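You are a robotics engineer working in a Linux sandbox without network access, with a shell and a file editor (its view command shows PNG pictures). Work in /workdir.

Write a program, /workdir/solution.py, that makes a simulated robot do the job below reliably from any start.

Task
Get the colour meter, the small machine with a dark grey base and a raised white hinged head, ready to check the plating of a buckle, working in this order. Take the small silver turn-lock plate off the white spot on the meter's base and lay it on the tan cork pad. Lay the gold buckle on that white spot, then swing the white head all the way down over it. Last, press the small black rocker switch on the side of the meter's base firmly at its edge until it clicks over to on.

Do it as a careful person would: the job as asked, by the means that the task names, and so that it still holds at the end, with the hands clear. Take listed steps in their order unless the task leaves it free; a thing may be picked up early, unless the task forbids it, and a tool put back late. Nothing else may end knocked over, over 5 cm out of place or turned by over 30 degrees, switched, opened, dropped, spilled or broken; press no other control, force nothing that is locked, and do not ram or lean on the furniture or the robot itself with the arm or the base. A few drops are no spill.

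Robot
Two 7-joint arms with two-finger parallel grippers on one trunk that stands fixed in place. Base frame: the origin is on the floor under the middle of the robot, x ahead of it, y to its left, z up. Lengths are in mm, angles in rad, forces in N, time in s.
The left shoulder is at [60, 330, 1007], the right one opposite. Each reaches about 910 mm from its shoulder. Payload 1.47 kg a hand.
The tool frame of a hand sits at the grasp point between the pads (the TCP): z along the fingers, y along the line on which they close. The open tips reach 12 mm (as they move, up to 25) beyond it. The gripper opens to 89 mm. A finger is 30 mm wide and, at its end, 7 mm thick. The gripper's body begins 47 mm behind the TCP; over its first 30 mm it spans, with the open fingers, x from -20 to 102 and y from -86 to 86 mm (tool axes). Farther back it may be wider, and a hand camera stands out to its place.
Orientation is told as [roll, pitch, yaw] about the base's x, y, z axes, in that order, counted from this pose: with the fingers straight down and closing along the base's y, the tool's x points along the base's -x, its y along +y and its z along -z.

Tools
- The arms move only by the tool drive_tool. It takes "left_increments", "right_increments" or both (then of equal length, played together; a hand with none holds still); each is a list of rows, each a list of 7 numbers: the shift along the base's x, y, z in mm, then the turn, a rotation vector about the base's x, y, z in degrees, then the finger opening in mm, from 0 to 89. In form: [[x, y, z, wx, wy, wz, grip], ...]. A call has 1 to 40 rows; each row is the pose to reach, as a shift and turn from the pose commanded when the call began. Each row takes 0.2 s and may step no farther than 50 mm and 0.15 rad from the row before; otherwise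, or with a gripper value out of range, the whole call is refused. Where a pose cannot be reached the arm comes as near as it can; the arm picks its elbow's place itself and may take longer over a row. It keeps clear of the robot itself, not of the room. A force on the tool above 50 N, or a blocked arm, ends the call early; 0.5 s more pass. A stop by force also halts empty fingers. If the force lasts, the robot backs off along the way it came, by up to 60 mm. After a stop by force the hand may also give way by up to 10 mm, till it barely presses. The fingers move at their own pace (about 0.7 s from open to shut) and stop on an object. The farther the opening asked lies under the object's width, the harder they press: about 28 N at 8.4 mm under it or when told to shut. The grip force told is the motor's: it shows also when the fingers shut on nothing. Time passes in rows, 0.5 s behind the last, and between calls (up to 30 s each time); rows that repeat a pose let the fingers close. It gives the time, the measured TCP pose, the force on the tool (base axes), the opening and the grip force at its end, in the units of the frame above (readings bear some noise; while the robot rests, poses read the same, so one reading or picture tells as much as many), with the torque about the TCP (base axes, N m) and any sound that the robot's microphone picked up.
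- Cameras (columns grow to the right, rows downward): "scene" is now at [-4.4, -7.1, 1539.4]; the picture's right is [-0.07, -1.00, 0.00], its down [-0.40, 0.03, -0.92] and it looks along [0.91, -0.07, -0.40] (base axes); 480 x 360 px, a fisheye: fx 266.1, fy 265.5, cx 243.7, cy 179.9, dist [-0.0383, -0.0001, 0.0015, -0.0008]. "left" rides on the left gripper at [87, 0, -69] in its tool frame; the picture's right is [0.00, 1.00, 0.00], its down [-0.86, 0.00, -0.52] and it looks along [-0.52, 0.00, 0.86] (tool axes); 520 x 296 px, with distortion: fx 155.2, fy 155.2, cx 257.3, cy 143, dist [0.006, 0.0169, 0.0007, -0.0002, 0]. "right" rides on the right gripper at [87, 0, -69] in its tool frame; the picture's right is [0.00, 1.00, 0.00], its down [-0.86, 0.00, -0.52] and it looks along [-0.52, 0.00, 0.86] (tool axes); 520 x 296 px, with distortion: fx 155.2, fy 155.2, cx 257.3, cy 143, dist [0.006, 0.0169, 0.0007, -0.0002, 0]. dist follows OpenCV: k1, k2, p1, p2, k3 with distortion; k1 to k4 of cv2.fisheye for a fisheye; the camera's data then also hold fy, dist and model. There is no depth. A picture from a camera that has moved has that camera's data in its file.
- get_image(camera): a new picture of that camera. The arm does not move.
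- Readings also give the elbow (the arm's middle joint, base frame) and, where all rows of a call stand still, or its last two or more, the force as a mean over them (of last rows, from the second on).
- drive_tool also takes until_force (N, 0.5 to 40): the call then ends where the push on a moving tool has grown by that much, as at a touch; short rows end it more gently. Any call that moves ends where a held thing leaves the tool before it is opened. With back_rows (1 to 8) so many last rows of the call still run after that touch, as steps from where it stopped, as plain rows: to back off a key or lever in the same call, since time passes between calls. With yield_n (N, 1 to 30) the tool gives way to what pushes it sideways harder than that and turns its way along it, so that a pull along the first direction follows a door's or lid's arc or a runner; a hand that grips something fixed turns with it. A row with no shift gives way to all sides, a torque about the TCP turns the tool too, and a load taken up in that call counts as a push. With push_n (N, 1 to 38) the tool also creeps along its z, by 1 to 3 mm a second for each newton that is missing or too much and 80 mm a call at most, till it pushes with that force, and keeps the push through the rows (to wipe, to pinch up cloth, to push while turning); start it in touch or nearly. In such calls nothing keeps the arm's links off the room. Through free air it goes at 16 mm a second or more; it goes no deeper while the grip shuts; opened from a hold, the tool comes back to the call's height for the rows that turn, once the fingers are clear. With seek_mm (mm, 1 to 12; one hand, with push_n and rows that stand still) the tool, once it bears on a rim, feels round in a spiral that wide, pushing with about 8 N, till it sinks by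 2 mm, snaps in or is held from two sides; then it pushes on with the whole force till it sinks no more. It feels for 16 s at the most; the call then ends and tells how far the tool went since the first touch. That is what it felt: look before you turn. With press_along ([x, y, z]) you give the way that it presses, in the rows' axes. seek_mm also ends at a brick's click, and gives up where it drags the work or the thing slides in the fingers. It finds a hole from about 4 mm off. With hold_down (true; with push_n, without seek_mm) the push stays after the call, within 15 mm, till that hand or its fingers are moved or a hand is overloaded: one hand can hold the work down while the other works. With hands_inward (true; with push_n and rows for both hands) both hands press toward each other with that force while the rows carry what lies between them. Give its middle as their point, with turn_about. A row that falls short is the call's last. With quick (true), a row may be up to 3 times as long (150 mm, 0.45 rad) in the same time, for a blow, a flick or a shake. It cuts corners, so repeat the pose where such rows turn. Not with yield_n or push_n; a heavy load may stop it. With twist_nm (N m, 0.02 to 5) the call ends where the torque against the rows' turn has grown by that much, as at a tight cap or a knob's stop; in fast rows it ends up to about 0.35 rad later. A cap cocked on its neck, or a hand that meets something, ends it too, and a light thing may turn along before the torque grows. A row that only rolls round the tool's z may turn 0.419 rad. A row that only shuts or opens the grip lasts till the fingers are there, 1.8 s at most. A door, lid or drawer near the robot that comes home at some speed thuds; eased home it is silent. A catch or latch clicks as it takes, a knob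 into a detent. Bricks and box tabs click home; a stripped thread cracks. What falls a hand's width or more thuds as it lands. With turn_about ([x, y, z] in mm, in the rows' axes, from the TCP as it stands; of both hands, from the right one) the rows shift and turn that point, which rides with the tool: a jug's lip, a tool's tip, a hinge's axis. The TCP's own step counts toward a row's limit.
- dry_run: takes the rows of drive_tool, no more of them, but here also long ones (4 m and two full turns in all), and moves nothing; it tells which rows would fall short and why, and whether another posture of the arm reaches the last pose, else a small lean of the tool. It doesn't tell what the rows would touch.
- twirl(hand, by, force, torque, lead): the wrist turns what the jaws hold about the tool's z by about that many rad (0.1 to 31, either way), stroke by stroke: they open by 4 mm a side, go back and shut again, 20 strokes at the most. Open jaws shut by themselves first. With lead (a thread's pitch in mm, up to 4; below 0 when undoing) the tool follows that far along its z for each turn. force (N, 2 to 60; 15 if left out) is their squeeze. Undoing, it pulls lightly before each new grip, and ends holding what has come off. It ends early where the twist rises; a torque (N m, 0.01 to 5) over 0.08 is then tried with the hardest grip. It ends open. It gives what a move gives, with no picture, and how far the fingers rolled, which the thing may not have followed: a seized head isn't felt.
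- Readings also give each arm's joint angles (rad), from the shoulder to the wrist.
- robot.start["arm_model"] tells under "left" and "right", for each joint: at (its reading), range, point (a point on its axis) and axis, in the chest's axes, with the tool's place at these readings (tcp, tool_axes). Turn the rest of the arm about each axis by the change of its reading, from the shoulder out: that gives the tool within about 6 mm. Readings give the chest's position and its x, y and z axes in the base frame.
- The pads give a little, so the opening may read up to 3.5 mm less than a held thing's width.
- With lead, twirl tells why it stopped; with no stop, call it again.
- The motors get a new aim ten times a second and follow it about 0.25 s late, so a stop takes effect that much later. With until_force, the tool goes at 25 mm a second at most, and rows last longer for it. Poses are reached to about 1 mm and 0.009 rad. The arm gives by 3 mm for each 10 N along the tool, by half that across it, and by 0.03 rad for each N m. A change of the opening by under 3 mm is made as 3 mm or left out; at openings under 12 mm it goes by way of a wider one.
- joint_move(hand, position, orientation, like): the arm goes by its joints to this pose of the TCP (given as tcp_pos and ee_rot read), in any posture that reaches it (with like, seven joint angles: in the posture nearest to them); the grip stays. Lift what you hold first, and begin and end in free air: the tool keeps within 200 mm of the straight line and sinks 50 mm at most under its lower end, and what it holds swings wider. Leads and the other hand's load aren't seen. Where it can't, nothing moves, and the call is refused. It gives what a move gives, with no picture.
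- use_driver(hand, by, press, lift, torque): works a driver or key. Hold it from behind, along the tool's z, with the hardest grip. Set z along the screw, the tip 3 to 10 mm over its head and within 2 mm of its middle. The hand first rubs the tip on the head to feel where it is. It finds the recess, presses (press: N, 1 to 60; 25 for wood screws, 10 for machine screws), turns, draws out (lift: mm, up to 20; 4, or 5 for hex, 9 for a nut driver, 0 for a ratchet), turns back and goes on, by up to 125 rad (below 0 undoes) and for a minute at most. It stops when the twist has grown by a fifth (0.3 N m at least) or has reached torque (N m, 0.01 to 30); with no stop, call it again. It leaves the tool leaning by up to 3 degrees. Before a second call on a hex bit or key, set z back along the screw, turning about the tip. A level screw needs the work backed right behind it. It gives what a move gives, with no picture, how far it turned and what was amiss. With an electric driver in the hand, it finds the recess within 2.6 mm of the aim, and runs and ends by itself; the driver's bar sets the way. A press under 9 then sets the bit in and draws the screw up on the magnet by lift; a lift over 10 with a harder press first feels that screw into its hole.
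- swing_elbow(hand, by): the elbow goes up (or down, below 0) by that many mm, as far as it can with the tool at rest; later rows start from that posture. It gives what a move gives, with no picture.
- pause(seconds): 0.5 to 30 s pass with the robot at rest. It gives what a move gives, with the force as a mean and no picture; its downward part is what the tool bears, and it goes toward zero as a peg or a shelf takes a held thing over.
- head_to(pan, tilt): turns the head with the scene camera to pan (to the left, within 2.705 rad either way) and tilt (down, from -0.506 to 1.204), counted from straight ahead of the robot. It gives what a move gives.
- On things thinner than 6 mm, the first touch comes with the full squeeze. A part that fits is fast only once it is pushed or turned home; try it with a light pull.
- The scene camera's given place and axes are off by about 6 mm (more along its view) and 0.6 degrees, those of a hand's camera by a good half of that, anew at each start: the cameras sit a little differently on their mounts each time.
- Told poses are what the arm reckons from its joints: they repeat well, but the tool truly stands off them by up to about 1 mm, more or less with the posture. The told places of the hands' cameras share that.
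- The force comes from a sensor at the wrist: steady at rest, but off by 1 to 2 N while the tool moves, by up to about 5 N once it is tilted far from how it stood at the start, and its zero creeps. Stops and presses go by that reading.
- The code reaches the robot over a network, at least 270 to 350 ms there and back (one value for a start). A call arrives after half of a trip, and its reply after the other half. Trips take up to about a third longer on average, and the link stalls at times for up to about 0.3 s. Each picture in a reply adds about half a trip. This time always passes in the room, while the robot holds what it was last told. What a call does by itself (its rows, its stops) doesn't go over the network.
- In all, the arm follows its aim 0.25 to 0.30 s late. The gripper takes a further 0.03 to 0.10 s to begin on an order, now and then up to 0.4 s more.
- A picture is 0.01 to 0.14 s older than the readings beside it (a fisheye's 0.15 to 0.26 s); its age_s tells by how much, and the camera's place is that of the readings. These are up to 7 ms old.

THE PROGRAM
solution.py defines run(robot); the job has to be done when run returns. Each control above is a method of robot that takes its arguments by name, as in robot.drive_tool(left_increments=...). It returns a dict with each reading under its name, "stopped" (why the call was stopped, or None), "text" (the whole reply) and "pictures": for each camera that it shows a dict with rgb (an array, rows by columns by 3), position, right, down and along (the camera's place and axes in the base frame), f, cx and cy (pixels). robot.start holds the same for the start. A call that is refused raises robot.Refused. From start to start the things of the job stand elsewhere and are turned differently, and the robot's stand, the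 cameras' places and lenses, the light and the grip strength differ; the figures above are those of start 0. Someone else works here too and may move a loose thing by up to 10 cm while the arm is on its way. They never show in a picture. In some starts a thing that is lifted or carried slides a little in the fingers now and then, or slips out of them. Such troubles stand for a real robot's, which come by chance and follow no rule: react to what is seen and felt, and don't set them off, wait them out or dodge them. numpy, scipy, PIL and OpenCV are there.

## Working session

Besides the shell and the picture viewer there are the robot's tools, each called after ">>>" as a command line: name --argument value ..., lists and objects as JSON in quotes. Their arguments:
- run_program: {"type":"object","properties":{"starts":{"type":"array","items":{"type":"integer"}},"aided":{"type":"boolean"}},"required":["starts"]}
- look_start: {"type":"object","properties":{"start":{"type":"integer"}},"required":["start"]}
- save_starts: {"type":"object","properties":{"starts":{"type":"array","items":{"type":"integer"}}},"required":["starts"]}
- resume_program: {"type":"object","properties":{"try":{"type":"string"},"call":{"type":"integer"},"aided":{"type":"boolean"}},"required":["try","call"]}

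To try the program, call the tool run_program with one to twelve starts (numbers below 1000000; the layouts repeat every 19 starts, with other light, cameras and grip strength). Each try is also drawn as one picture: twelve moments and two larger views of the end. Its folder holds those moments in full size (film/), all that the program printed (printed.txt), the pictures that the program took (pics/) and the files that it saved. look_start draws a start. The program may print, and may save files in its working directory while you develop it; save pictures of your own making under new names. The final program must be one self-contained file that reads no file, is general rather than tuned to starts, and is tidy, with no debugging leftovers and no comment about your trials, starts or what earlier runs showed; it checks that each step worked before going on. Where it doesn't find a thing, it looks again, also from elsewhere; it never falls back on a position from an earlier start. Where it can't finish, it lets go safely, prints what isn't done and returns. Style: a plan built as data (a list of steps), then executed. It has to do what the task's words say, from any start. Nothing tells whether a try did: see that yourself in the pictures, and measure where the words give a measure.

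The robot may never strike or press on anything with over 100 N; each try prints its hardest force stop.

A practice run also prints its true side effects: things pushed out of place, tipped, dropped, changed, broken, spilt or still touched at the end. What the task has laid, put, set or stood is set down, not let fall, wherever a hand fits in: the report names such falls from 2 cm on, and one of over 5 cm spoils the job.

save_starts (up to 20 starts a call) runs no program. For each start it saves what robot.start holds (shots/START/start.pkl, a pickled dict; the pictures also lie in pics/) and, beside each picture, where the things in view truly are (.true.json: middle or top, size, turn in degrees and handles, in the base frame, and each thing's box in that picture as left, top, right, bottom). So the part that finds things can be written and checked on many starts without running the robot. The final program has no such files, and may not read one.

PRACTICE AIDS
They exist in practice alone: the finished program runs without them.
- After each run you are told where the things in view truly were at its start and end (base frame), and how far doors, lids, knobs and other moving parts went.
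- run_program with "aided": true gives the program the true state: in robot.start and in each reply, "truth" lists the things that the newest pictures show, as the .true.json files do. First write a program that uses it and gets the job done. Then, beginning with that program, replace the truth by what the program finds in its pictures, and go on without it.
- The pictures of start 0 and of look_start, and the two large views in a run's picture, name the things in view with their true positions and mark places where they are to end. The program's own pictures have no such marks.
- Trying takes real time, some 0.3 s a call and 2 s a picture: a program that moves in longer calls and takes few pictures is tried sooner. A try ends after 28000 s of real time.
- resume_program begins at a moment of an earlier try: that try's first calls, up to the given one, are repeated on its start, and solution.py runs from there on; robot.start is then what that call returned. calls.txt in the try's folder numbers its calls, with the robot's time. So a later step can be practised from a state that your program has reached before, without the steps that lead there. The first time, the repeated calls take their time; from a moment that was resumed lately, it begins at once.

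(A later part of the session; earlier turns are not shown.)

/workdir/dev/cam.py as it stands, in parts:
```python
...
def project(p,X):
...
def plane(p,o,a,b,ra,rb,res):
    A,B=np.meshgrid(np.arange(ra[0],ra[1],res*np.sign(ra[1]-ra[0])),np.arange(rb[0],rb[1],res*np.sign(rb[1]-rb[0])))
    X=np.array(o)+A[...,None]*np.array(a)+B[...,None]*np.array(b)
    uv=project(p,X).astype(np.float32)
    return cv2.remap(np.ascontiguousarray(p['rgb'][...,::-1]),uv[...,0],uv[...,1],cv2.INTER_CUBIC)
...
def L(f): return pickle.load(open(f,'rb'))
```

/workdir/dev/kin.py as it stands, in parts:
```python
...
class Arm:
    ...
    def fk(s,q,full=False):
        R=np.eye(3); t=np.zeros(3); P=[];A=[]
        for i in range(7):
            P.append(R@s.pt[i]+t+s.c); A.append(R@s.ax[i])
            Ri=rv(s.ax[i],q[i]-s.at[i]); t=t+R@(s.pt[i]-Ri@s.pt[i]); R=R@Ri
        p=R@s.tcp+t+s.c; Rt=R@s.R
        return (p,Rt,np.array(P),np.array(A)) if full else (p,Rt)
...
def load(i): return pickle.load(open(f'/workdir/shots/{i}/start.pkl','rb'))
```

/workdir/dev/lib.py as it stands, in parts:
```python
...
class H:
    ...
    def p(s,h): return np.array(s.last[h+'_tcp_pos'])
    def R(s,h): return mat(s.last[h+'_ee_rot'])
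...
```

View /workdir/pics/z.png

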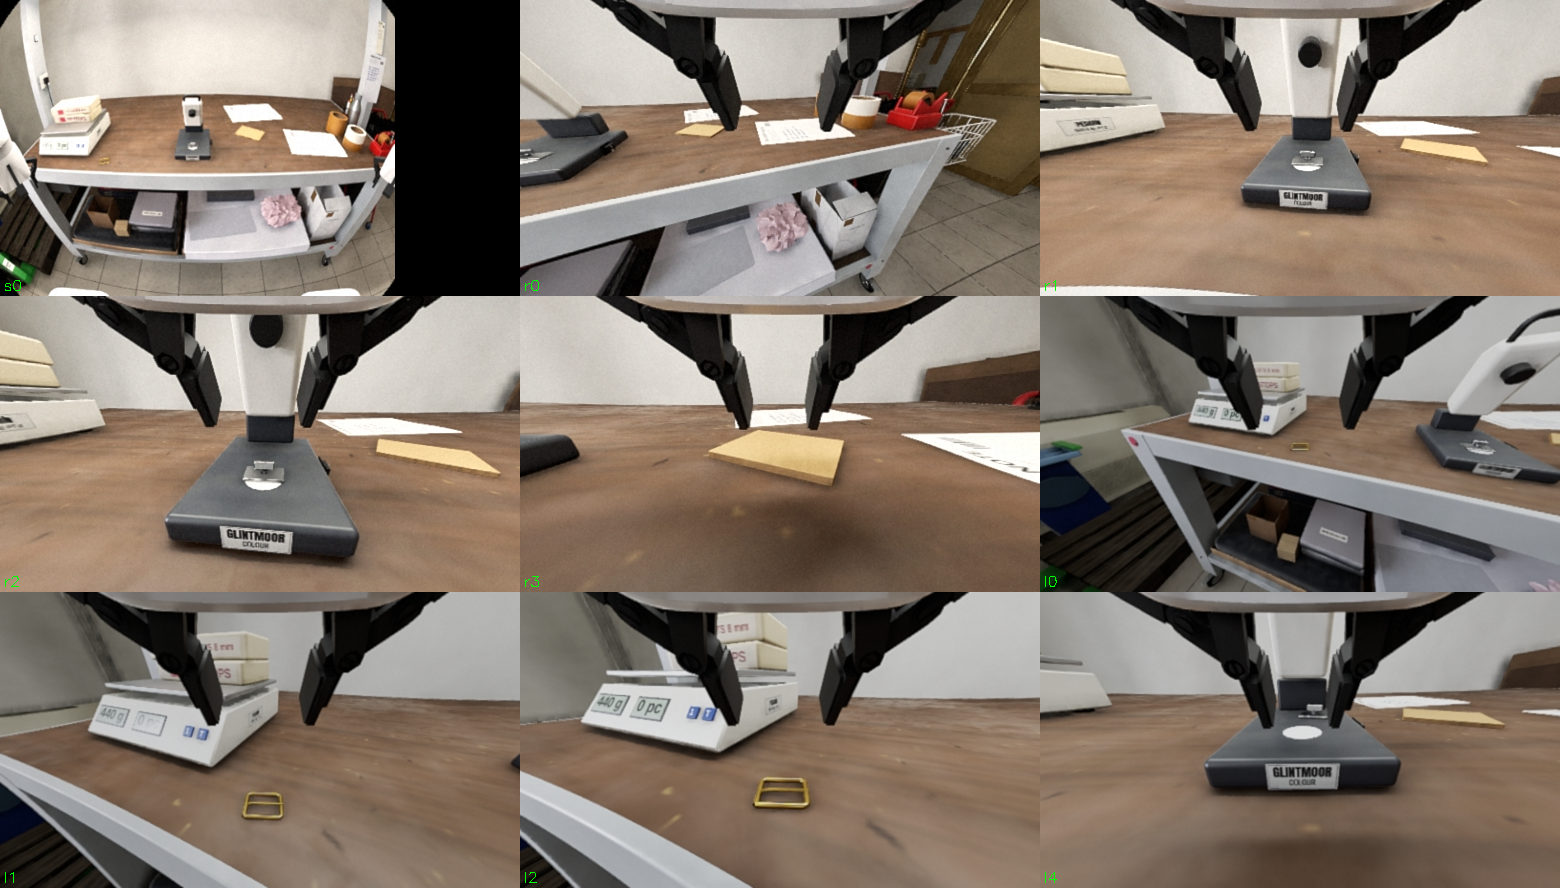

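```bash
cd /workdir/dev; python -c "
from kin import *
import glob
s=load(0)
for h in ('left','right'):
    a=Arm(s,h); print(a.rng.tolist()); 
    q=np.array([-0.2,-0.75,-0.2,2.07,-0.25,1.67,-2.5]); p,R,P,A=a.fk(q,True); print(p.round(),P.round(),A.round(2))
print(s['chest axes'], [k for k in s])
for n in range(19,29):
    d=pickle.load(open(f'../runs/010_start{n}/r1.pkl','rb')); T={t['name']:t for t in d['truth']}
    d2=pickle.load(open(f'../runs/010_start{n}/r2.pkl','rb')); T2={t['name']:t for t in d2['truth']}
    d0=pickle.load(open(f'../runs/010_start{n}/s0.pkl','rb')); T0={t['name']:t for t in d0['truth']}
    S=np.array(T['colour meter stage']['top'])
    print(n,S,T0['turn-lock plate']['centre']-S,T['turn-lock plate']['centre']-S,T2['turn-lock plate']['centre']-S,T2['turn-lock plate']['yaw'],d['state']['right_joint angles'])
print([t['name'] for t in d0['truth']])
"

```

```text
[[-3.05433, 3.05433], [-2.02458, 2.05949], [-3.05433, 3.05433], [-0.05236, 3.15905], [-3.05433, 3.05433], [-1.65806, 3.10669], [-3.05433, 3.05433]]
[ 278.  501. 1179.] [[  60.  330. 1007.]
 [  60.  330. 1007.]
 [-136.  290. 1221.]
 [-101.  308. 1256.]
 [ 187.  435. 1412.]
 [ 187.  435. 1412.]
 [ 265.  478. 1327.]] [[ 0.    0.   -1.  ]
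 [-0.2   0.98  0.  ]
 [ 0.67  0.14 -0.73]
 [-0.34  0.93 -0.14]
 [-0.9  -0.36 -0.24]
 [-0.39  0.91  0.11]
 [-0.09 -0.15  0.98]]
[[-3.05433, 3.05433], [-2.02458, 2.05949], [-3.05433, 3.05433], [-0.05236, 3.15905], [-3.05433, 3.05433], [-1.65806, 3.10669], [-3.05433, 3.05433]]
[ 278. -501. 1179.] [[  60. -330. 1007.]
 [  60. -330. 1007.]
 [-136. -290. 1221.]
 [-101. -308. 1256.]
 [ 187. -435. 1412.]
 [ 187. -435. 1412.]
 [ 265. -478. 1327.]] [[ 0.    0.    1.  ]
 [ 0.2   0.98  0.  ]
 [-0.67  0.14  0.73]
 [ 0.34  0.93  0.14]
 [ 0.9  -0.36  0.24]
 [ 0.39  0.91 -0.11]
 [ 0.09 -0.15 -0.98]]
[[1.0, -0.0002, 0.0], [0.0002, 1.0, 0.0], [0.0, 0.0, 1.0]] ['stopped', 'text', 'time', 'left_tcp_pos', 'left_ee_rot', 'left_ft_force', 'left_moment', 'left_width', 'left_gripper_force', 'left_joint angles', 'left_elbow', 'right_tcp_pos', 'right_ee_rot', 'right_ft_force', 'right_moment', 'right_width', 'right_gripper_force', 'right_joint angles', 'right_elbow', 'chest position', 'chest axes', 'head pan, tilt', 'pictures', 'arm_model']
19 [ 735.   50. 1025.] [0. 0. 8.] [0. 0. 8.] [0. 0. 8.] -90.0 [0.34, 0.391, 0.421, 1.37, -0.635, 0.934, -2.283]
20 [ 585.  -50. 1025.] [0. 0. 8.] [0. 0. 8.] [0. 0. 8.] -90.0 [0.239, -0.29, 0.394, 2.131, -0.332, 0.744, -2.391]
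21 [ 635.   50. 1025.] [0. 0. 8.] [0. 0. 8.] [0. 0. 8.] -90.0 [0.271, 0.11, 0.539, 1.716, -0.595, 0.895, -2.162]
22 [ 735.   50. 1025.] [0. 0. 8.] [0. 0. 8.] [0. 0. 8.] -90.0 [0.365, 0.396, 0.398, 1.354, -0.639, 0.949, -2.274]
23 [ 685.  100. 1025.] [0. 0. 8.] [0. 0. 8.] [0. 0. 8.] -90.0 [0.394, 0.394, 0.517, 1.363, -0.73, 1.03, -2.129]
24 [ 635.  100. 1025.] [0. 0. 8.] [0. 0. 8.] [0. 0. 8.] -90.0 [0.349, 0.267, 0.593, 1.532, -0.724, 1.018, -2.056]
25 [ 685.  100. 1025.] [0. 0. 8.] [0. 0. 8.] [0. 0. 8.] -90.0 [0.398, 0.396, 0.515, 1.365, -0.733, 1.028, -2.135]
26 [ 735.  100. 1025.] [0. 0. 8.] [0. 0. 8.] [0. 0. 8.] -90.0 [0.463, 0.545, 0.424, 1.136, -0.709, 1.058, -2.236]
27 [ 685.  100. 1025.] [0. 0. 8.] [0. 0. 8.] [0. 0. 8.] -90.0 [0.398, 0.403, 0.52, 1.351, -0.735, 1.044, -2.129]
28 [ 735.   50. 1025.] [0. 0. 8.] [0. 0. 8.] [0. 0. 8.] -90.0 [0.361, 0.386, 0.393, 1.372, -0.627, 0.929, -2.281]
['turn-lock plate', 'cork pad', 'buckle', 'colour meter stage', 'colour meter head']
```

```bash
cd /workdir/dev; python -c "
from cam import *
o=[]
for n in (19,20,21,23,25,27):
    d=L(f'../runs/010_start{n}/s0.pkl')
    im=plane(d['pic'],[0,0,1000],[0,-1,0],[-1,0,0],(-900,900),(-1350,-300),3.5)
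    o.append(im)
cv2.imwrite('../pics/z.png',np.vstack([np.hstack(o[:3]),np.hstack(o[3:])]))
"

```

```text
(no output)
```

View /workdir/pics/z.png

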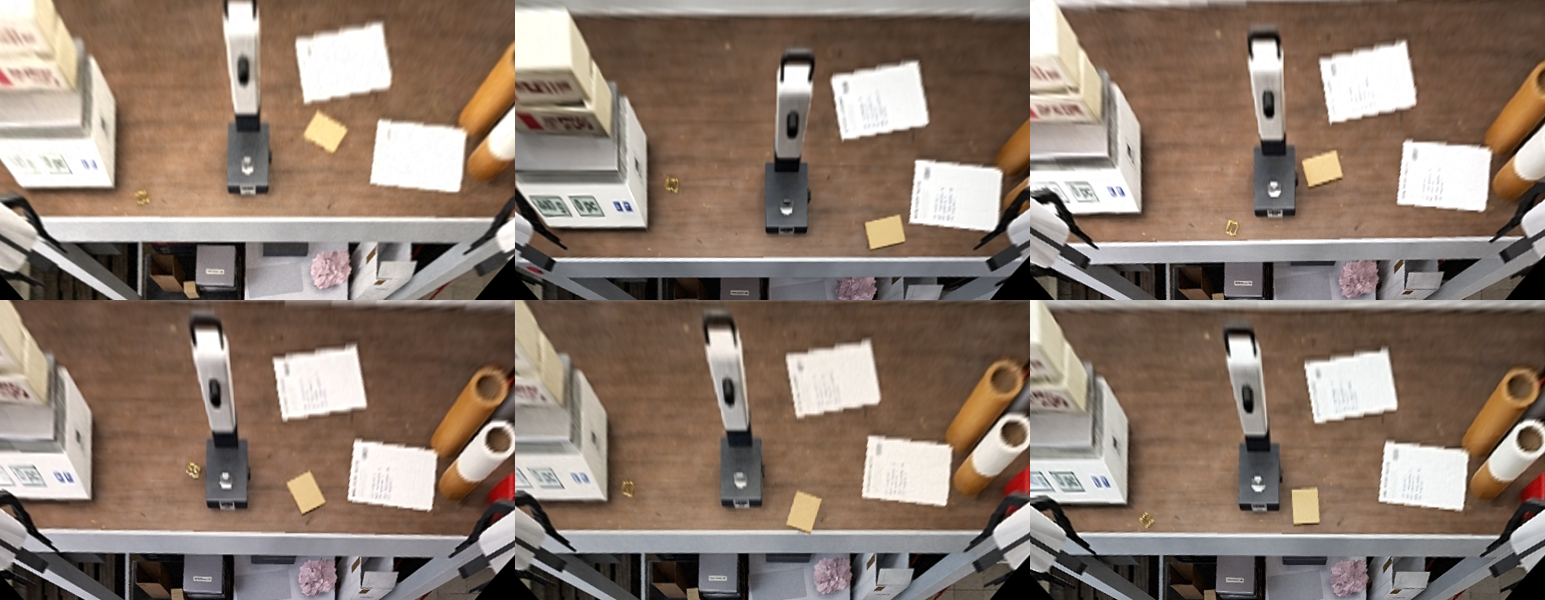

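```bash
cd /workdir/dev; cat > col.py <<'E'
from cam import *
np.set_printoptions(precision=2,suppress=True,linewidth=200)
def feat(im):
    l=np.log(im.astype(np.float32)+8); return np.stack([l[...,1],l[...,0]-l[...,1],l[...,1]-l[...,2]],-1)
def at(p,X):
    uv=project(p,X).astype(np.float32).reshape(1,-1,2); return cv2.remap(feat(p['rgb']),uv[...,0],uv[...,1],1)[0]
def loc(t,P):
    a=np.radians(t['yaw']); R=np.array([[np.cos(a),-np.sin(a),0],[np.sin(a),np.cos(a),0],[0,0,1]]); return np.array(P)@R.T+[*t['centre'][:2],1000]
g=lambda xs,ys,z: np.array([[x,y,z] for x in xs for y in ys])
for k in ('s0','r2','l2','l3'):
  print(k)
  for n in range(19,29):
    d=L(f'../runs/010_start{n}/{k}.pkl'); p=d['pic']; T={t['name']:t for t in L(f'../runs/010_start{n}/s0.pkl')['truth']}
    S=np.array(T['colour meter stage']['top']); ls=np.linspace
    if k=='l2': w=at(p,loc(T['buckle'],g(ls(-60,60,20),ls(-60,60,20),0)))
    else: w=at(p,S+g(ls(-100,200,30),ls(-200,200,30),-25))
    w0=np.median(w,0); s=f'{n} wood {w0} sd {np.median(abs(w-w0),0)*1.5}'
    if k in('s0','r2'): s+=f" pad {np.median(at(p,loc(T['cork pad'],g(ls(-30,30,5),ls(-20,20,5),8))),0)-w0}"
    if k!='l2': s+=f" base {np.median(at(p,S+g(ls(-40,60,5),[-45,45],0)),0)-w0} head {np.median(at(p,S+g([60],ls(-20,20,5),90)),0)-w0}"
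    if k in('s0','l2'):
        b=at(p,loc(T['buckle'],g(ls(-35,35,70),ls(-35,35,70),3)))-w0; y=b[:,2]-b[:,1]; b=b[y>np.percentile(y,90)]; s+=f" gold {np.median(b,0)}"
    print(s)
E
python col.py
```

```text
s0
19 wood [4.9  0.23 0.22] sd [0.16 0.04 0.05] pad [ 0.58 -0.14  0.1 ] base [-0.13 -0.23 -0.21] head [ 0.51 -0.19 -0.18] gold [0.08 0.   0.27]
20 wood [4.69 0.2  0.17] sd [0.18 0.05 0.06] pad [ 0.64 -0.08  0.16] base [-0.13 -0.24 -0.2 ] head [ 0.18 -0.16 -0.13] gold [-0.    0.02  0.35]
21 wood [4.85 0.22 0.18] sd [0.19 0.06 0.05] pad [ 0.55 -0.09  0.13] base [-0.12 -0.22 -0.21] head [ 0.41 -0.18 -0.14] gold [ 0.24 -0.04  0.23]
22 wood [4.64 0.21 0.13] sd [0.16 0.04 0.05] pad [ 0.61 -0.09  0.14] base [-0.11 -0.24 -0.22] head [ 0.61 -0.19 -0.13] gold [ 0.26 -0.03  0.19]
23 wood [4.72 0.24 0.18] sd [0.17 0.05 0.05] pad [ 0.62 -0.09  0.13] base [-0.17 -0.24 -0.22] head [ 0.46 -0.19 -0.17] gold [ 0.15 -0.03  0.26]
24 wood [4.73 0.22 0.18] sd [0.19 0.06 0.08] pad [ 0.67 -0.09  0.15] base [-0.15 -0.24 -0.22] head [ 0.51 -0.2  -0.16] gold [-0.05  0.02  0.3 ]
25 wood [4.73 0.22 0.21] sd [0.14 0.05 0.05] pad [ 0.59 -0.08  0.1 ] base [-0.13 -0.23 -0.22] head [ 0.47 -0.2  -0.2 ] gold [-0.09  0.02  0.32]
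26 wood [4.81 0.25 0.2 ] sd [0.16 0.04 0.05] pad [ 0.58 -0.11  0.1 ] base [-0.12 -0.23 -0.22] head [ 0.54 -0.21 -0.19] gold [ 0.2  -0.04  0.25]
27 wood [4.77 0.19 0.19] sd [0.15 0.06 0.06] pad [ 0.57 -0.09  0.1 ] base [-0.2  -0.23 -0.23] head [ 0.35 -0.17 -0.16] gold [0.04 0.01 0.27]
28 wood [4.67 0.26 0.21] sd [0.15 0.04 0.05] pad [ 0.65 -0.11  0.15] base [-0.14 -0.25 -0.22] head [ 0.61 -0.23 -0.2 ] gold [-0.02  0.02  0.44]
r2
19 wood [4.83 0.18 0.18] sd [0.17 0.09 0.11] pad [ 0.59 -0.06  0.11] base [-0.07 -0.2  -0.18] head [ 0.48 -0.16 -0.14]
20 wood [4.82 0.19 0.15] sd [0.17 0.08 0.11] pad [-4.82 -0.19 -0.15] base [-0.12 -0.2  -0.18] head [ 0.13 -0.13 -0.1 ]
21 wood [5.01 0.16 0.17] sd [0.2  0.12 0.11] pad [ 0.48 -0.09  0.08] base [-0.09 -0.15 -0.17] head [ 0.37 -0.12 -0.13]
22 wood [5.05 0.16 0.1 ] sd [0.18 0.08 0.1 ] pad [-5.05 -0.16 -0.1 ] base [-0.06 -0.17 -0.17] head [ 0.41 -0.13 -0.09]
23 wood [4.96 0.14 0.1 ] sd [0.16 0.08 0.1 ] pad [-4.96 -0.14 -0.1 ] base [-0.06 -0.19 -0.17] head [ 0.39 -0.15 -0.14]
24 wood [5.02 0.15 0.14] sd [0.18 0.1  0.11] pad [-5.02 -0.15 -0.14] base [-0.1  -0.17 -0.18] head [ 0.4  -0.14 -0.13]
25 wood [4.7  0.17 0.16] sd [0.17 0.08 0.08] pad [-4.7  -0.17 -0.16] base [-0.11 -0.2  -0.19] head [ 0.46 -0.16 -0.17]
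26 wood [4.8  0.18 0.17] sd [0.16 0.08 0.08] pad [-4.8  -0.18 -0.17] base [-0.08 -0.17 -0.19] head [ 0.45 -0.16 -0.16]
27 wood [4.78 0.13 0.15] sd [0.19 0.12 0.13] pad [ 0.49 -0.04  0.1 ] base [-0.09 -0.16 -0.18] head [ 0.27 -0.11 -0.11]
28 wood [4.76 0.21 0.18] sd [0.16 0.08 0.09] pad [-4.76 -0.21 -0.18] base [-0.06 -0.2  -0.19] head [ 0.57 -0.19 -0.17]
l2
19 wood [4.76 0.19 0.19] sd [0.07 0.02 0.03] gold [-0.12  0.03  0.53]
20 wood [4.68 0.21 0.2 ] sd [0.29 0.02 0.02] gold [-0.05  0.02  0.56]
21 wood [4.97 0.23 0.2 ] sd [0.08 0.02 0.03] gold [ 0.06 -0.01  0.4 ]
22 wood [5.11 0.16 0.11] sd [0.16 0.04 0.06] gold [-0.06  0.02  0.5 ]
23 wood [4.67 0.2  0.18] sd [0.46 0.03 0.04] gold [0.09 0.   0.39]
24 wood [4.92 0.23 0.21] sd [0.28 0.03 0.03] gold [ 0.02 -0.03  0.37]
25 wood [4.74 0.2  0.2 ] sd [0.17 0.02 0.03] gold [ 0.21 -0.02  0.43]
26 wood [4.96 0.2  0.2 ] sd [0.05 0.02 0.03] gold [ 0.04 -0.02  0.4 ]
27 wood [4.98 0.25 0.2 ] sd [0.08 0.03 0.05] gold [-0.09  0.03  0.5 ]
28 wood [4.91 0.27 0.22] sd [0.14 0.02 0.03] gold [0.02 0.   0.56]
l3
19 wood [4.68 0.18 0.18] sd [0.14 0.05 0.05] base [-0.09 -0.22 -0.2 ] head [ 0.47 -0.18 -0.17]
20 wood [4.92 0.17 0.15] sd [0.13 0.05 0.06] base [-0.11 -0.2  -0.2 ] head [ 0.03 -0.13 -0.11]
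21 wood [4.92 0.21 0.2 ] sd [0.15 0.07 0.07] base [-0.11 -0.17 -0.19] head [ 0.34 -0.14 -0.15]
22 wood [4.94 0.17 0.12] sd [0.13 0.05 0.06] base [-0.06 -0.2  -0.19] head [ 0.45 -0.15 -0.12]
23 wood [4.98 0.16 0.14] sd [0.13 0.05 0.06] base [-0.05 -0.2  -0.2 ] head [ 0.39 -0.17 -0.15]
24 wood [4.97 0.19 0.18] sd [0.15 0.06 0.07] base [-0.09 -0.19 -0.19] head [ 0.35 -0.15 -0.15]
25 wood [4.95 0.18 0.18] sd [0.13 0.04 0.04] base [-0.07 -0.21 -0.2 ] head [ 0.42 -0.17 -0.18]
26 wood [4.9  0.21 0.19] sd [0.13 0.05 0.05] base [-0.07 -0.21 -0.2 ] head [ 0.48 -0.19 -0.18]
27 wood [4.93 0.23 0.18] sd [0.17 0.07 0.07] base [-0.11 -0.19 -0.2 ] head [ 0.28 -0.14 -0.15]
28 wood [4.89 0.24 0.2 ] sd [0.14 0.05 0.06] base [-0.06 -0.21 -0.21] head [ 0.49 -0.2  -0.18]
```

```bash
mkdir -p /workdir/src && cd /workdir/src && cat > a_model.py <<'E'
"""Gets the colour meter ready to check the plating of a buckle.

Lengths are in mm, forces in N and angles in degrees, except for joint angles (rad).
"""
from dataclasses import dataclass, replace
from functools import lru_cache
from itertools import islice, product

import cv2
import numpy as np
from scipy.optimize import minimize
from scipy.spatial.transform import Rotation

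X, Y, Z = np.eye(3)


class Unfinished(Exception):
    """A step could not be done."""


# ---------------------------------------------------------------- geometry

def turn(axis, degrees):
    """The matrix of a turn about a unit axis."""
    x, y, z = axis
    cross = np.array([[0, -z, y], [z, 0, -x], [-y, x, 0]])
    angle = np.radians(degrees)
    return np.eye(3) + np.sin(angle) * cross + (1 - np.cos(angle)) * cross @ cross


def heading(azimuth):
    return turn(Z, azimuth)[:, 0]


def wrap(angle, period=360):
    return (angle + period / 2) % period - period / 2


def box_distance(points, low, high):
    """The signed distance of points from a box."""
    beyond = np.maximum(np.subtract(low, points), points - np.asarray(high))
    return np.linalg.norm(np.maximum(beyond, 0), axis=-1) + np.minimum(beyond.max(-1), 0)


@dataclass(frozen=True)
class Place:
    """Where a thing lies: the middle of its underside, and how it is turned."""
    at: np.ndarray
    yaw: float = 0.0

    def to_world(self, points):
        return np.asarray(points, float) @ turn(Z, self.yaw).T + self.at

    def to_local(self, points):
        return (points - self.at) @ turn(Z, self.yaw)

    def apart(self, other):
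        return np.linalg.norm((self.at - other.at)[:2])


@dataclass(frozen=True)
class Pose:
    """A hand's grasp point, its tool axes and its finger opening."""
    at: np.ndarray
    axes: np.ndarray
    opening: float

    def shifted(self, shift):
        return replace(self, at=self.at + shift)

    def opened(self, opening):
        return replace(self, opening=opening)

    def turn_from(self, other):
        """The rotation vector (degrees) that takes the other pose's axes to these."""
        return Rotation.from_matrix(self.axes @ other.axes.T).as_rotvec(degrees=True)

    def backed(self, back, up):
        """The pose drawn back against the way that the fingers point, and raised."""
        ahead = self.axes[:, 2] * (1, 1, 0)
        return self.shifted(up * Z - back * ahead / np.linalg.norm(ahead))


FINGERS_DOWN = np.diag([-1.0, 1.0, -1.0])


def attitude(azimuth, tilt, roll=0):
    """Tool axes with the fingers leant from straight down toward an azimuth."""
    return turn(Z, azimuth) @ turn(Y, -tilt) @ FINGERS_DOWN @ turn(Z, roll)


def subdivide(start, poses, step, turn_step=6):
    """Evenly spaced poses on the straight lines from start through the poses."""
    path = []
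    for end in poses:
        shift, spin = end.at - start.at, end.turn_from(start)
        count = int(max(np.linalg.norm(shift) / step, np.linalg.norm(spin) / turn_step)) + 1
        for part in np.arange(1, count + 1) / count:
            axes = Rotation.from_rotvec(spin * part, degrees=True).as_matrix() @ start.axes
            path.append(Pose(start.at + shift * part, axes, end.opening))
        start = end
    return path


# ---------------------------------------------------------------- the things of the job

@dataclass(frozen=True)
class Kind:
    name: str
    length: float
    width: float
    thickness: float
    height: float

    def box(self):
        return (-self.length / 2, -self.width / 2, 0), (self.length / 2, self.width / 2, self.height)


PLATE = Kind("turn-lock plate", 42, 28, 3, 17)
BUCKLE = Kind("buckle", 45, 37, 5, 5)
PAD = Kind("cork pad", 120, 90, 8, 8)

# The meter's frame has its origin in the middle of the white spot and x toward the hinge.
BASE = (-65, -70, -25), (145, 70, 0)
PILLAR = (107, -38, 0), (145, 38, 50)
ROCKER = (33, -80, -22), (57, -70, -4)
ROCKER_EDGE = np.array([45, -78, -6.0])
BASE_HEIGHT = 25
SPOT_RADIUS = 22
HINGE = np.array([105, 0, 55.0])
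HEAD_RAISED = 64.5
# The head's frame has its origin on the hinge and lies like the meter's when the head is down.
HEAD = (-148, -37, -26), (-10, 37, 25)
NOSE = (-118, -13, -51), (-92, 13, -26)
HANDLE = (-184, -32, -18), (-145, 32, -10)
HANDLE_BAR = np.array([-179.5, 0, -14.0])

USUAL_BENCH_HEIGHT = 1000
CLUTTER_HEIGHT = 200


def on_head(points, angle):
    """Points of the head in the meter's frame, with the head raised by an angle."""
    return np.asarray(points, float) @ turn(Y, angle).T + HINGE


# ---------------------------------------------------------------- the gripper's shape

def shell(low, high, step):
    """Points on the faces of a box."""
    ticks = [np.linspace(a, b, int(np.ceil((b - a) / step)) + 1) for a, b in zip(low, high)]
    points = np.array(list(product(*ticks)))
    return points[(np.isclose(points, low) | np.isclose(points, high)).any(1)]


def link_angle(opening):
    return np.arccos((opening / 2 - 8.9) / 55)


def tip_reach(opening):
    """How far the finger tips stand beyond the grasp point."""
    return 55 * np.sin(link_angle(opening)) - 30


def tip_corners(opening):
    outer = opening / 2 + 7
    return np.array(list(product((-15, 15), (-outer, outer), [tip_reach(opening)])))


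@lru_cache(None)
def gripper_shape(opening):
    """Points on the fingers, and on the rest of the hand, in the tool's frame."""
    tip, inner = tip_reach(opening), opening / 2
    swing = link_angle(opening) - np.radians(26.8)
    knuckle = np.array([0, 35 + 55.5 * np.cos(swing), 55.5 * np.sin(swing) - 91])
    finger = np.vstack([shell((-15, inner, tip - 14), (15, inner + 7, tip), 8),
                        shell((-15, inner, tip - 50), (15, inner + 13, tip - 14), 13)])
    links = np.vstack([np.linspace(end, knuckle, 6) + side * X
                       for end in ((0, inner + 13, tip - 42), (0, 45, -90)) for side in (-9, 9)])
    across, along, back = shell((-1, -1, 0), (1, 1, 1), 0.15).T
    body = np.c_[across * (25 + 11 * back), along * (53 - 11 * back), -47 - 103 * back]
    wrist = [40 * heading(a) - b * Z for a in range(0, 360, 20) for b in range(150, 291, 20)]
    connector = shell((-56, -20, -112), (-30, 20, -85), 10)
    camera = shell((-12.5, -12.5, -25), (12.5, 12.5, 0), 13) @ turn(Y, -31.3).T + (87, 0, -69)
    stalk = np.linspace((36, 0, -125), (88, 0, -92), 6)
    mirror = (1, -1, 1)
    return (np.vstack([finger, finger * mirror]),
            np.vstack([links, links * mirror, body, wrist, connector, camera, stalk]))


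def tips_on(point, axes, opening):
    """The pose in which the middle of the finger tips' lowest edge is at a point."""
    corners = tip_corners(opening) @ axes.T
    lowest = corners[corners[:, 2] < corners[:, 2].min() + 0.5].mean(0)
    return Pose(point - lowest, axes, opening)


# ---------------------------------------------------------------- what is known of the bench

class Workplace:
    """The last known places of the things, and the room that they leave the hands."""

    def __init__(self):
        self.meter = None
        self.head_angle = HEAD_RAISED
        self.things = {}
        self.bench_map = None

    @property
    def bench_height(self):
        return self.meter.at[2] - BASE_HEIGHT

    def support(self, point, kind=None):
        """The point brought to the height of the surface on which a thing there would lie."""
        height = self.bench_height
        if box_distance(self.meter.to_local(point)[:2], BASE[0][:2], BASE[1][:2]) < 0:
            height += BASE_HEIGHT
        elif kind is not PAD and self.margin_on_pad(point) > 0:
            height += PAD.height
        return np.array([point[0], point[1], height])

    def margin_on_pad(self, point):
        if PAD not in self.things:
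            return -np.inf
        low, high = PAD.box()
        return -box_distance(self.things[PAD].to_local(point)[:2], low[:2], high[:2])

    def distance(self, points, ignore=None):
        """The distance of points from the bench top, the meter and the loose things."""
        local = self.meter.to_local(points)
        in_head = (local - HINGE) @ turn(Y, self.head_angle)
        distances = [local[:, 2] + BASE_HEIGHT]
        distances += [box_distance(local, *box) for box in (BASE, PILLAR, ROCKER) if box is not ignore]
        distances += [box_distance(in_head, *box) for box in (HEAD, NOSE, HANDLE) if box is not ignore]
        distances += [box_distance(place.to_local(points), *kind.box())
                      for kind, place in self.things.items() if kind is not ignore]
        return np.min(distances, axis=0)

    def clutter_distance(self, points):
        """The distance of points from whatever else stands on the bench."""
        above = points[:, 2] - self.bench_height - CLUTTER_HEIGHT
        return np.maximum(self.bench_map.from_clutter(points), above)

    def clearance(self, pose, ignore=None):
        """The hand's gaps to the known things and to clutter; finger tips may rest on a top."""
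        fingers, rest = (part @ pose.axes.T + pose.at for part in gripper_shape(round(pose.opening)))
        points = np.vstack([fingers + 12 * Z, rest])
        return np.array([self.distance(points, ignore).min(), self.clutter_distance(points).min()])

    def in_sight(self, eye, point):
        line = np.linspace(point + 20 * Z, eye, 20)
        return self.distance(line).min() > 2
E
cat > b_hand.py <<'E'


# ---------------------------------------------------------------- the arms

class Chain:
    """An arm's kinematics, to tell beforehand whether it can follow a path."""
    JOINT_MARGIN = 0.1
    STRAIGHTEST_ELBOW = 0.35

    def __init__(self, start, side):
        model = start["arm_model"][side]
        self.zero = np.array(model["at"])
        self.low, self.high = np.array(model["range"]).T
        self.low[3] = self.STRAIGHTEST_ELBOW
        chest, origin = np.array(start["chest axes"]), np.array(start["chest position"])
        self.points = np.array(model["point"]) @ chest + origin
        self.axes = np.array(model["axis"]) @ chest
        self.tcp = np.array(model["tcp"]) @ chest + origin
        self.tool = (np.array(model["tool_axes"]) @ chest).T

    def forward(self, joints):
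        """The tool's place and axes, and each joint's point and axis."""
        spin, shift, points, axes = np.eye(3), np.zeros(3), [], []
        for point, axis, angle in zip(self.points, self.axes, np.degrees(joints - self.zero)):
            points.append(spin @ point + shift)
            axes.append(spin @ axis)
            spin = spin @ turn(axis, angle)
            shift = points[-1] - spin @ point
        return spin @ self.tcp + shift, spin @ self.tool, np.array(points), np.array(axes)

    def follow(self, joints, path):
        """The joint angles after a path of short steps, or None if the arm cannot follow it."""
        for pose in path:
            for _ in range(8):
                tcp, tool, points, axes = self.forward(joints)
                miss = np.r_[(pose.at - tcp) / 300, np.cross(tool.T, pose.axes.T).sum(0) / 2]
                if np.linalg.norm(miss) < 0.004:
                    break
                jacobian = np.vstack([np.cross(axes, tcp - points).T / 300, axes.T])
                joints = joints + jacobian.T @ np.linalg.solve(jacobian @ jacobian.T + 1e-3 * np.eye(6), miss)
            else:
                return None
            if np.minimum(joints - self.low, self.high - joints).min() < self.JOINT_MARGIN:
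                return None
        return joints


class Hand:
    """One arm with its gripper and camera."""
    # Ready postures in front of the bench: the outward azimuth of the fingers, and joint angles
    # like the wanted ones. The last joint cannot pass through a half turn, hence one on each side.
    POSTURES = [(25, (0.0, -0.6, 0.0, 2.1, -0.1, 1.1, -2.7)),
                (-25, (0.0, -0.6, 0.0, 2.1, 0.1, 1.1, 2.7))]
    PARKED_JOINTS = (-0.2, -0.75, -0.2, 2.07, -0.25, 1.67, -2.5)
    MAX_ROWS = 40

    def __init__(self, link, side):
        self.link, self.side = link, side
        self.outward = 1 if side == "left" else -1
        self.chain = Chain(link.reading, side)
        self.opening = self.read("width")
        self.holding = None
        self.parked = False
        self.postures = [self.ready_posture(*posture) for posture in self.POSTURES]

    def ready_posture(self, azimuth, like):
        pose = Pose(np.array([380, self.outward * 330, 1180.0]), attitude(self.outward * azimuth, 30), 60)
        seed = Pose(*self.chain.forward(np.array(like))[:2], 60)
        return pose, self.chain.follow(np.array(like), subdivide(seed, [pose], 30))

    def read(self, name):
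        return np.array(self.link.reading[f"{self.side}_{name}"])

    @property
    def pose(self):
        axes = Rotation.from_euler("xyz", self.read("ee_rot")).as_matrix() @ FINGERS_DOWN
        return Pose(self.read("tcp_pos"), axes, self.opening)

    def drive(self, poses, step=25, **options):
        """Moves in straight lines through the poses; tells whether nothing stopped the hand."""
        path = subdivide(self.pose, poses, step)
        self.parked = False
        for first in range(0, len(path), self.MAX_ROWS):
            here, part = self.pose, path[first:first + self.MAX_ROWS]
            rows = [[*map(float, (*(p.at - here.at), *p.turn_from(here), p.opening))] for p in part]
            self.opening = part[-1].opening
            if self.link.call("drive_tool", **{f"{self.side}_increments": rows}, **options)["stopped"]:
                return False
        return np.linalg.norm(self.pose.at - path[-1].at) < 8

    def feel(self, pose, force, step=2):
        """Moves slowly toward a pose; tells whether it touched something on the way."""
        self.drive([pose], step, until_force=force)
        return bool(self.link.reading["stopped"])

    def grip(self, opening):
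        """Opens or shuts the fingers; gives the opening that they come to."""
        pose = self.pose.opened(opening)
        self.drive([pose, pose])
        return float(self.read("width"))

    def take_posture(self, pose, joints):
        """Goes by the joints, through free air."""
        orientation = Rotation.from_matrix(pose.axes @ FINGERS_DOWN).as_euler("xyz")
        self.parked = False
        self.link.call("joint_move", hand=self.side, position=pose.at.tolist(),
                       orientation=orientation.tolist(), like=[float(j) for j in joints])

    def park(self):
        """Takes the hand out of the scene camera's view of the bench."""
        if not self.parked:
            pose = Pose(np.array([280, self.outward * 500, 1180.0]), attitude(self.outward * 60, 10), 60)
            self.take_posture(pose, self.PARKED_JOINTS)
            self.parked = True


class Link:
    """The line to the robot: keeps its newest readings and what it has heard."""

    def __init__(self, robot):
        self.robot, self.reading, self.heard = robot, robot.start, []

    def call(self, name, **arguments):
        reply = getattr(self.robot, name)(**arguments)
        self.reading = {**self.reading, **reply}
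        if reply.get("heard"):
            self.heard.append(str(reply["heard"]))
        return reply

    def picture(self, camera):
        return self.call("get_image", camera=camera)["pictures"][camera]
E
cat a_model.py b_hand.py > /tmp/t.py; cd /tmp; python -c "
from t import *
import pickle,time
s=pickle.load(open('/workdir/shots/0/start.pkl','rb'))
class R: start=s
l=Link(R)
for side in ('left','right'):
    h=Hand(l,side); print([p[1] for p in h.postures]); print(h.chain.forward(h.read('joint angles'))[0],h.pose.at)
print([round(tip_reach(w),1) for w in (88.8,70,55,45,37,20,0)],[len(x) for x in gripper_shape(56)])
"; grep -n "heard" -r /workdir/runs/009_start7/printed.txt | head -5
```

```text
[array([-0.01999701, -0.85580209,  0.12151025,  2.28654888, -0.16713041,
        1.25016641, -2.60790811]), array([ 0.01981946, -0.85586919, -0.1215711 ,  2.28661814,  0.16700592,
        1.25009667,  2.60799277])]
[ 296.2618106   122.40589039 1347.83451912] [ 296.1  122.7 1348. ]
[array([-0.01985709, -0.85550311,  0.1215302 ,  2.28632293, -0.16711349,
        1.24991045, -2.60805368]), array([ 0.0200283 , -0.85531216, -0.12155599,  2.28621987,  0.16712683,
        1.2498927 ,  2.60776399])]
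[ 299.98333479 -112.0694598  1348.40357291] [ 300.6 -112.4 1348.4]
[np.float64(12.0), np.float64(18.4), np.float64(21.8), np.float64(23.3), np.float64(24.2), np.float64(25.0), np.float64(24.3)] [124, 1078]
21:   keys ['time', "right joints allow a turn about the tool's z of", 'chest position', 'chest axes', 'head pan, tilt', 'heard', 'stopped in row 11 (right hand)', 'truth', 'pictures'] [] [-0.13, 0.06, -0.06]
22:   >> heard: click
```

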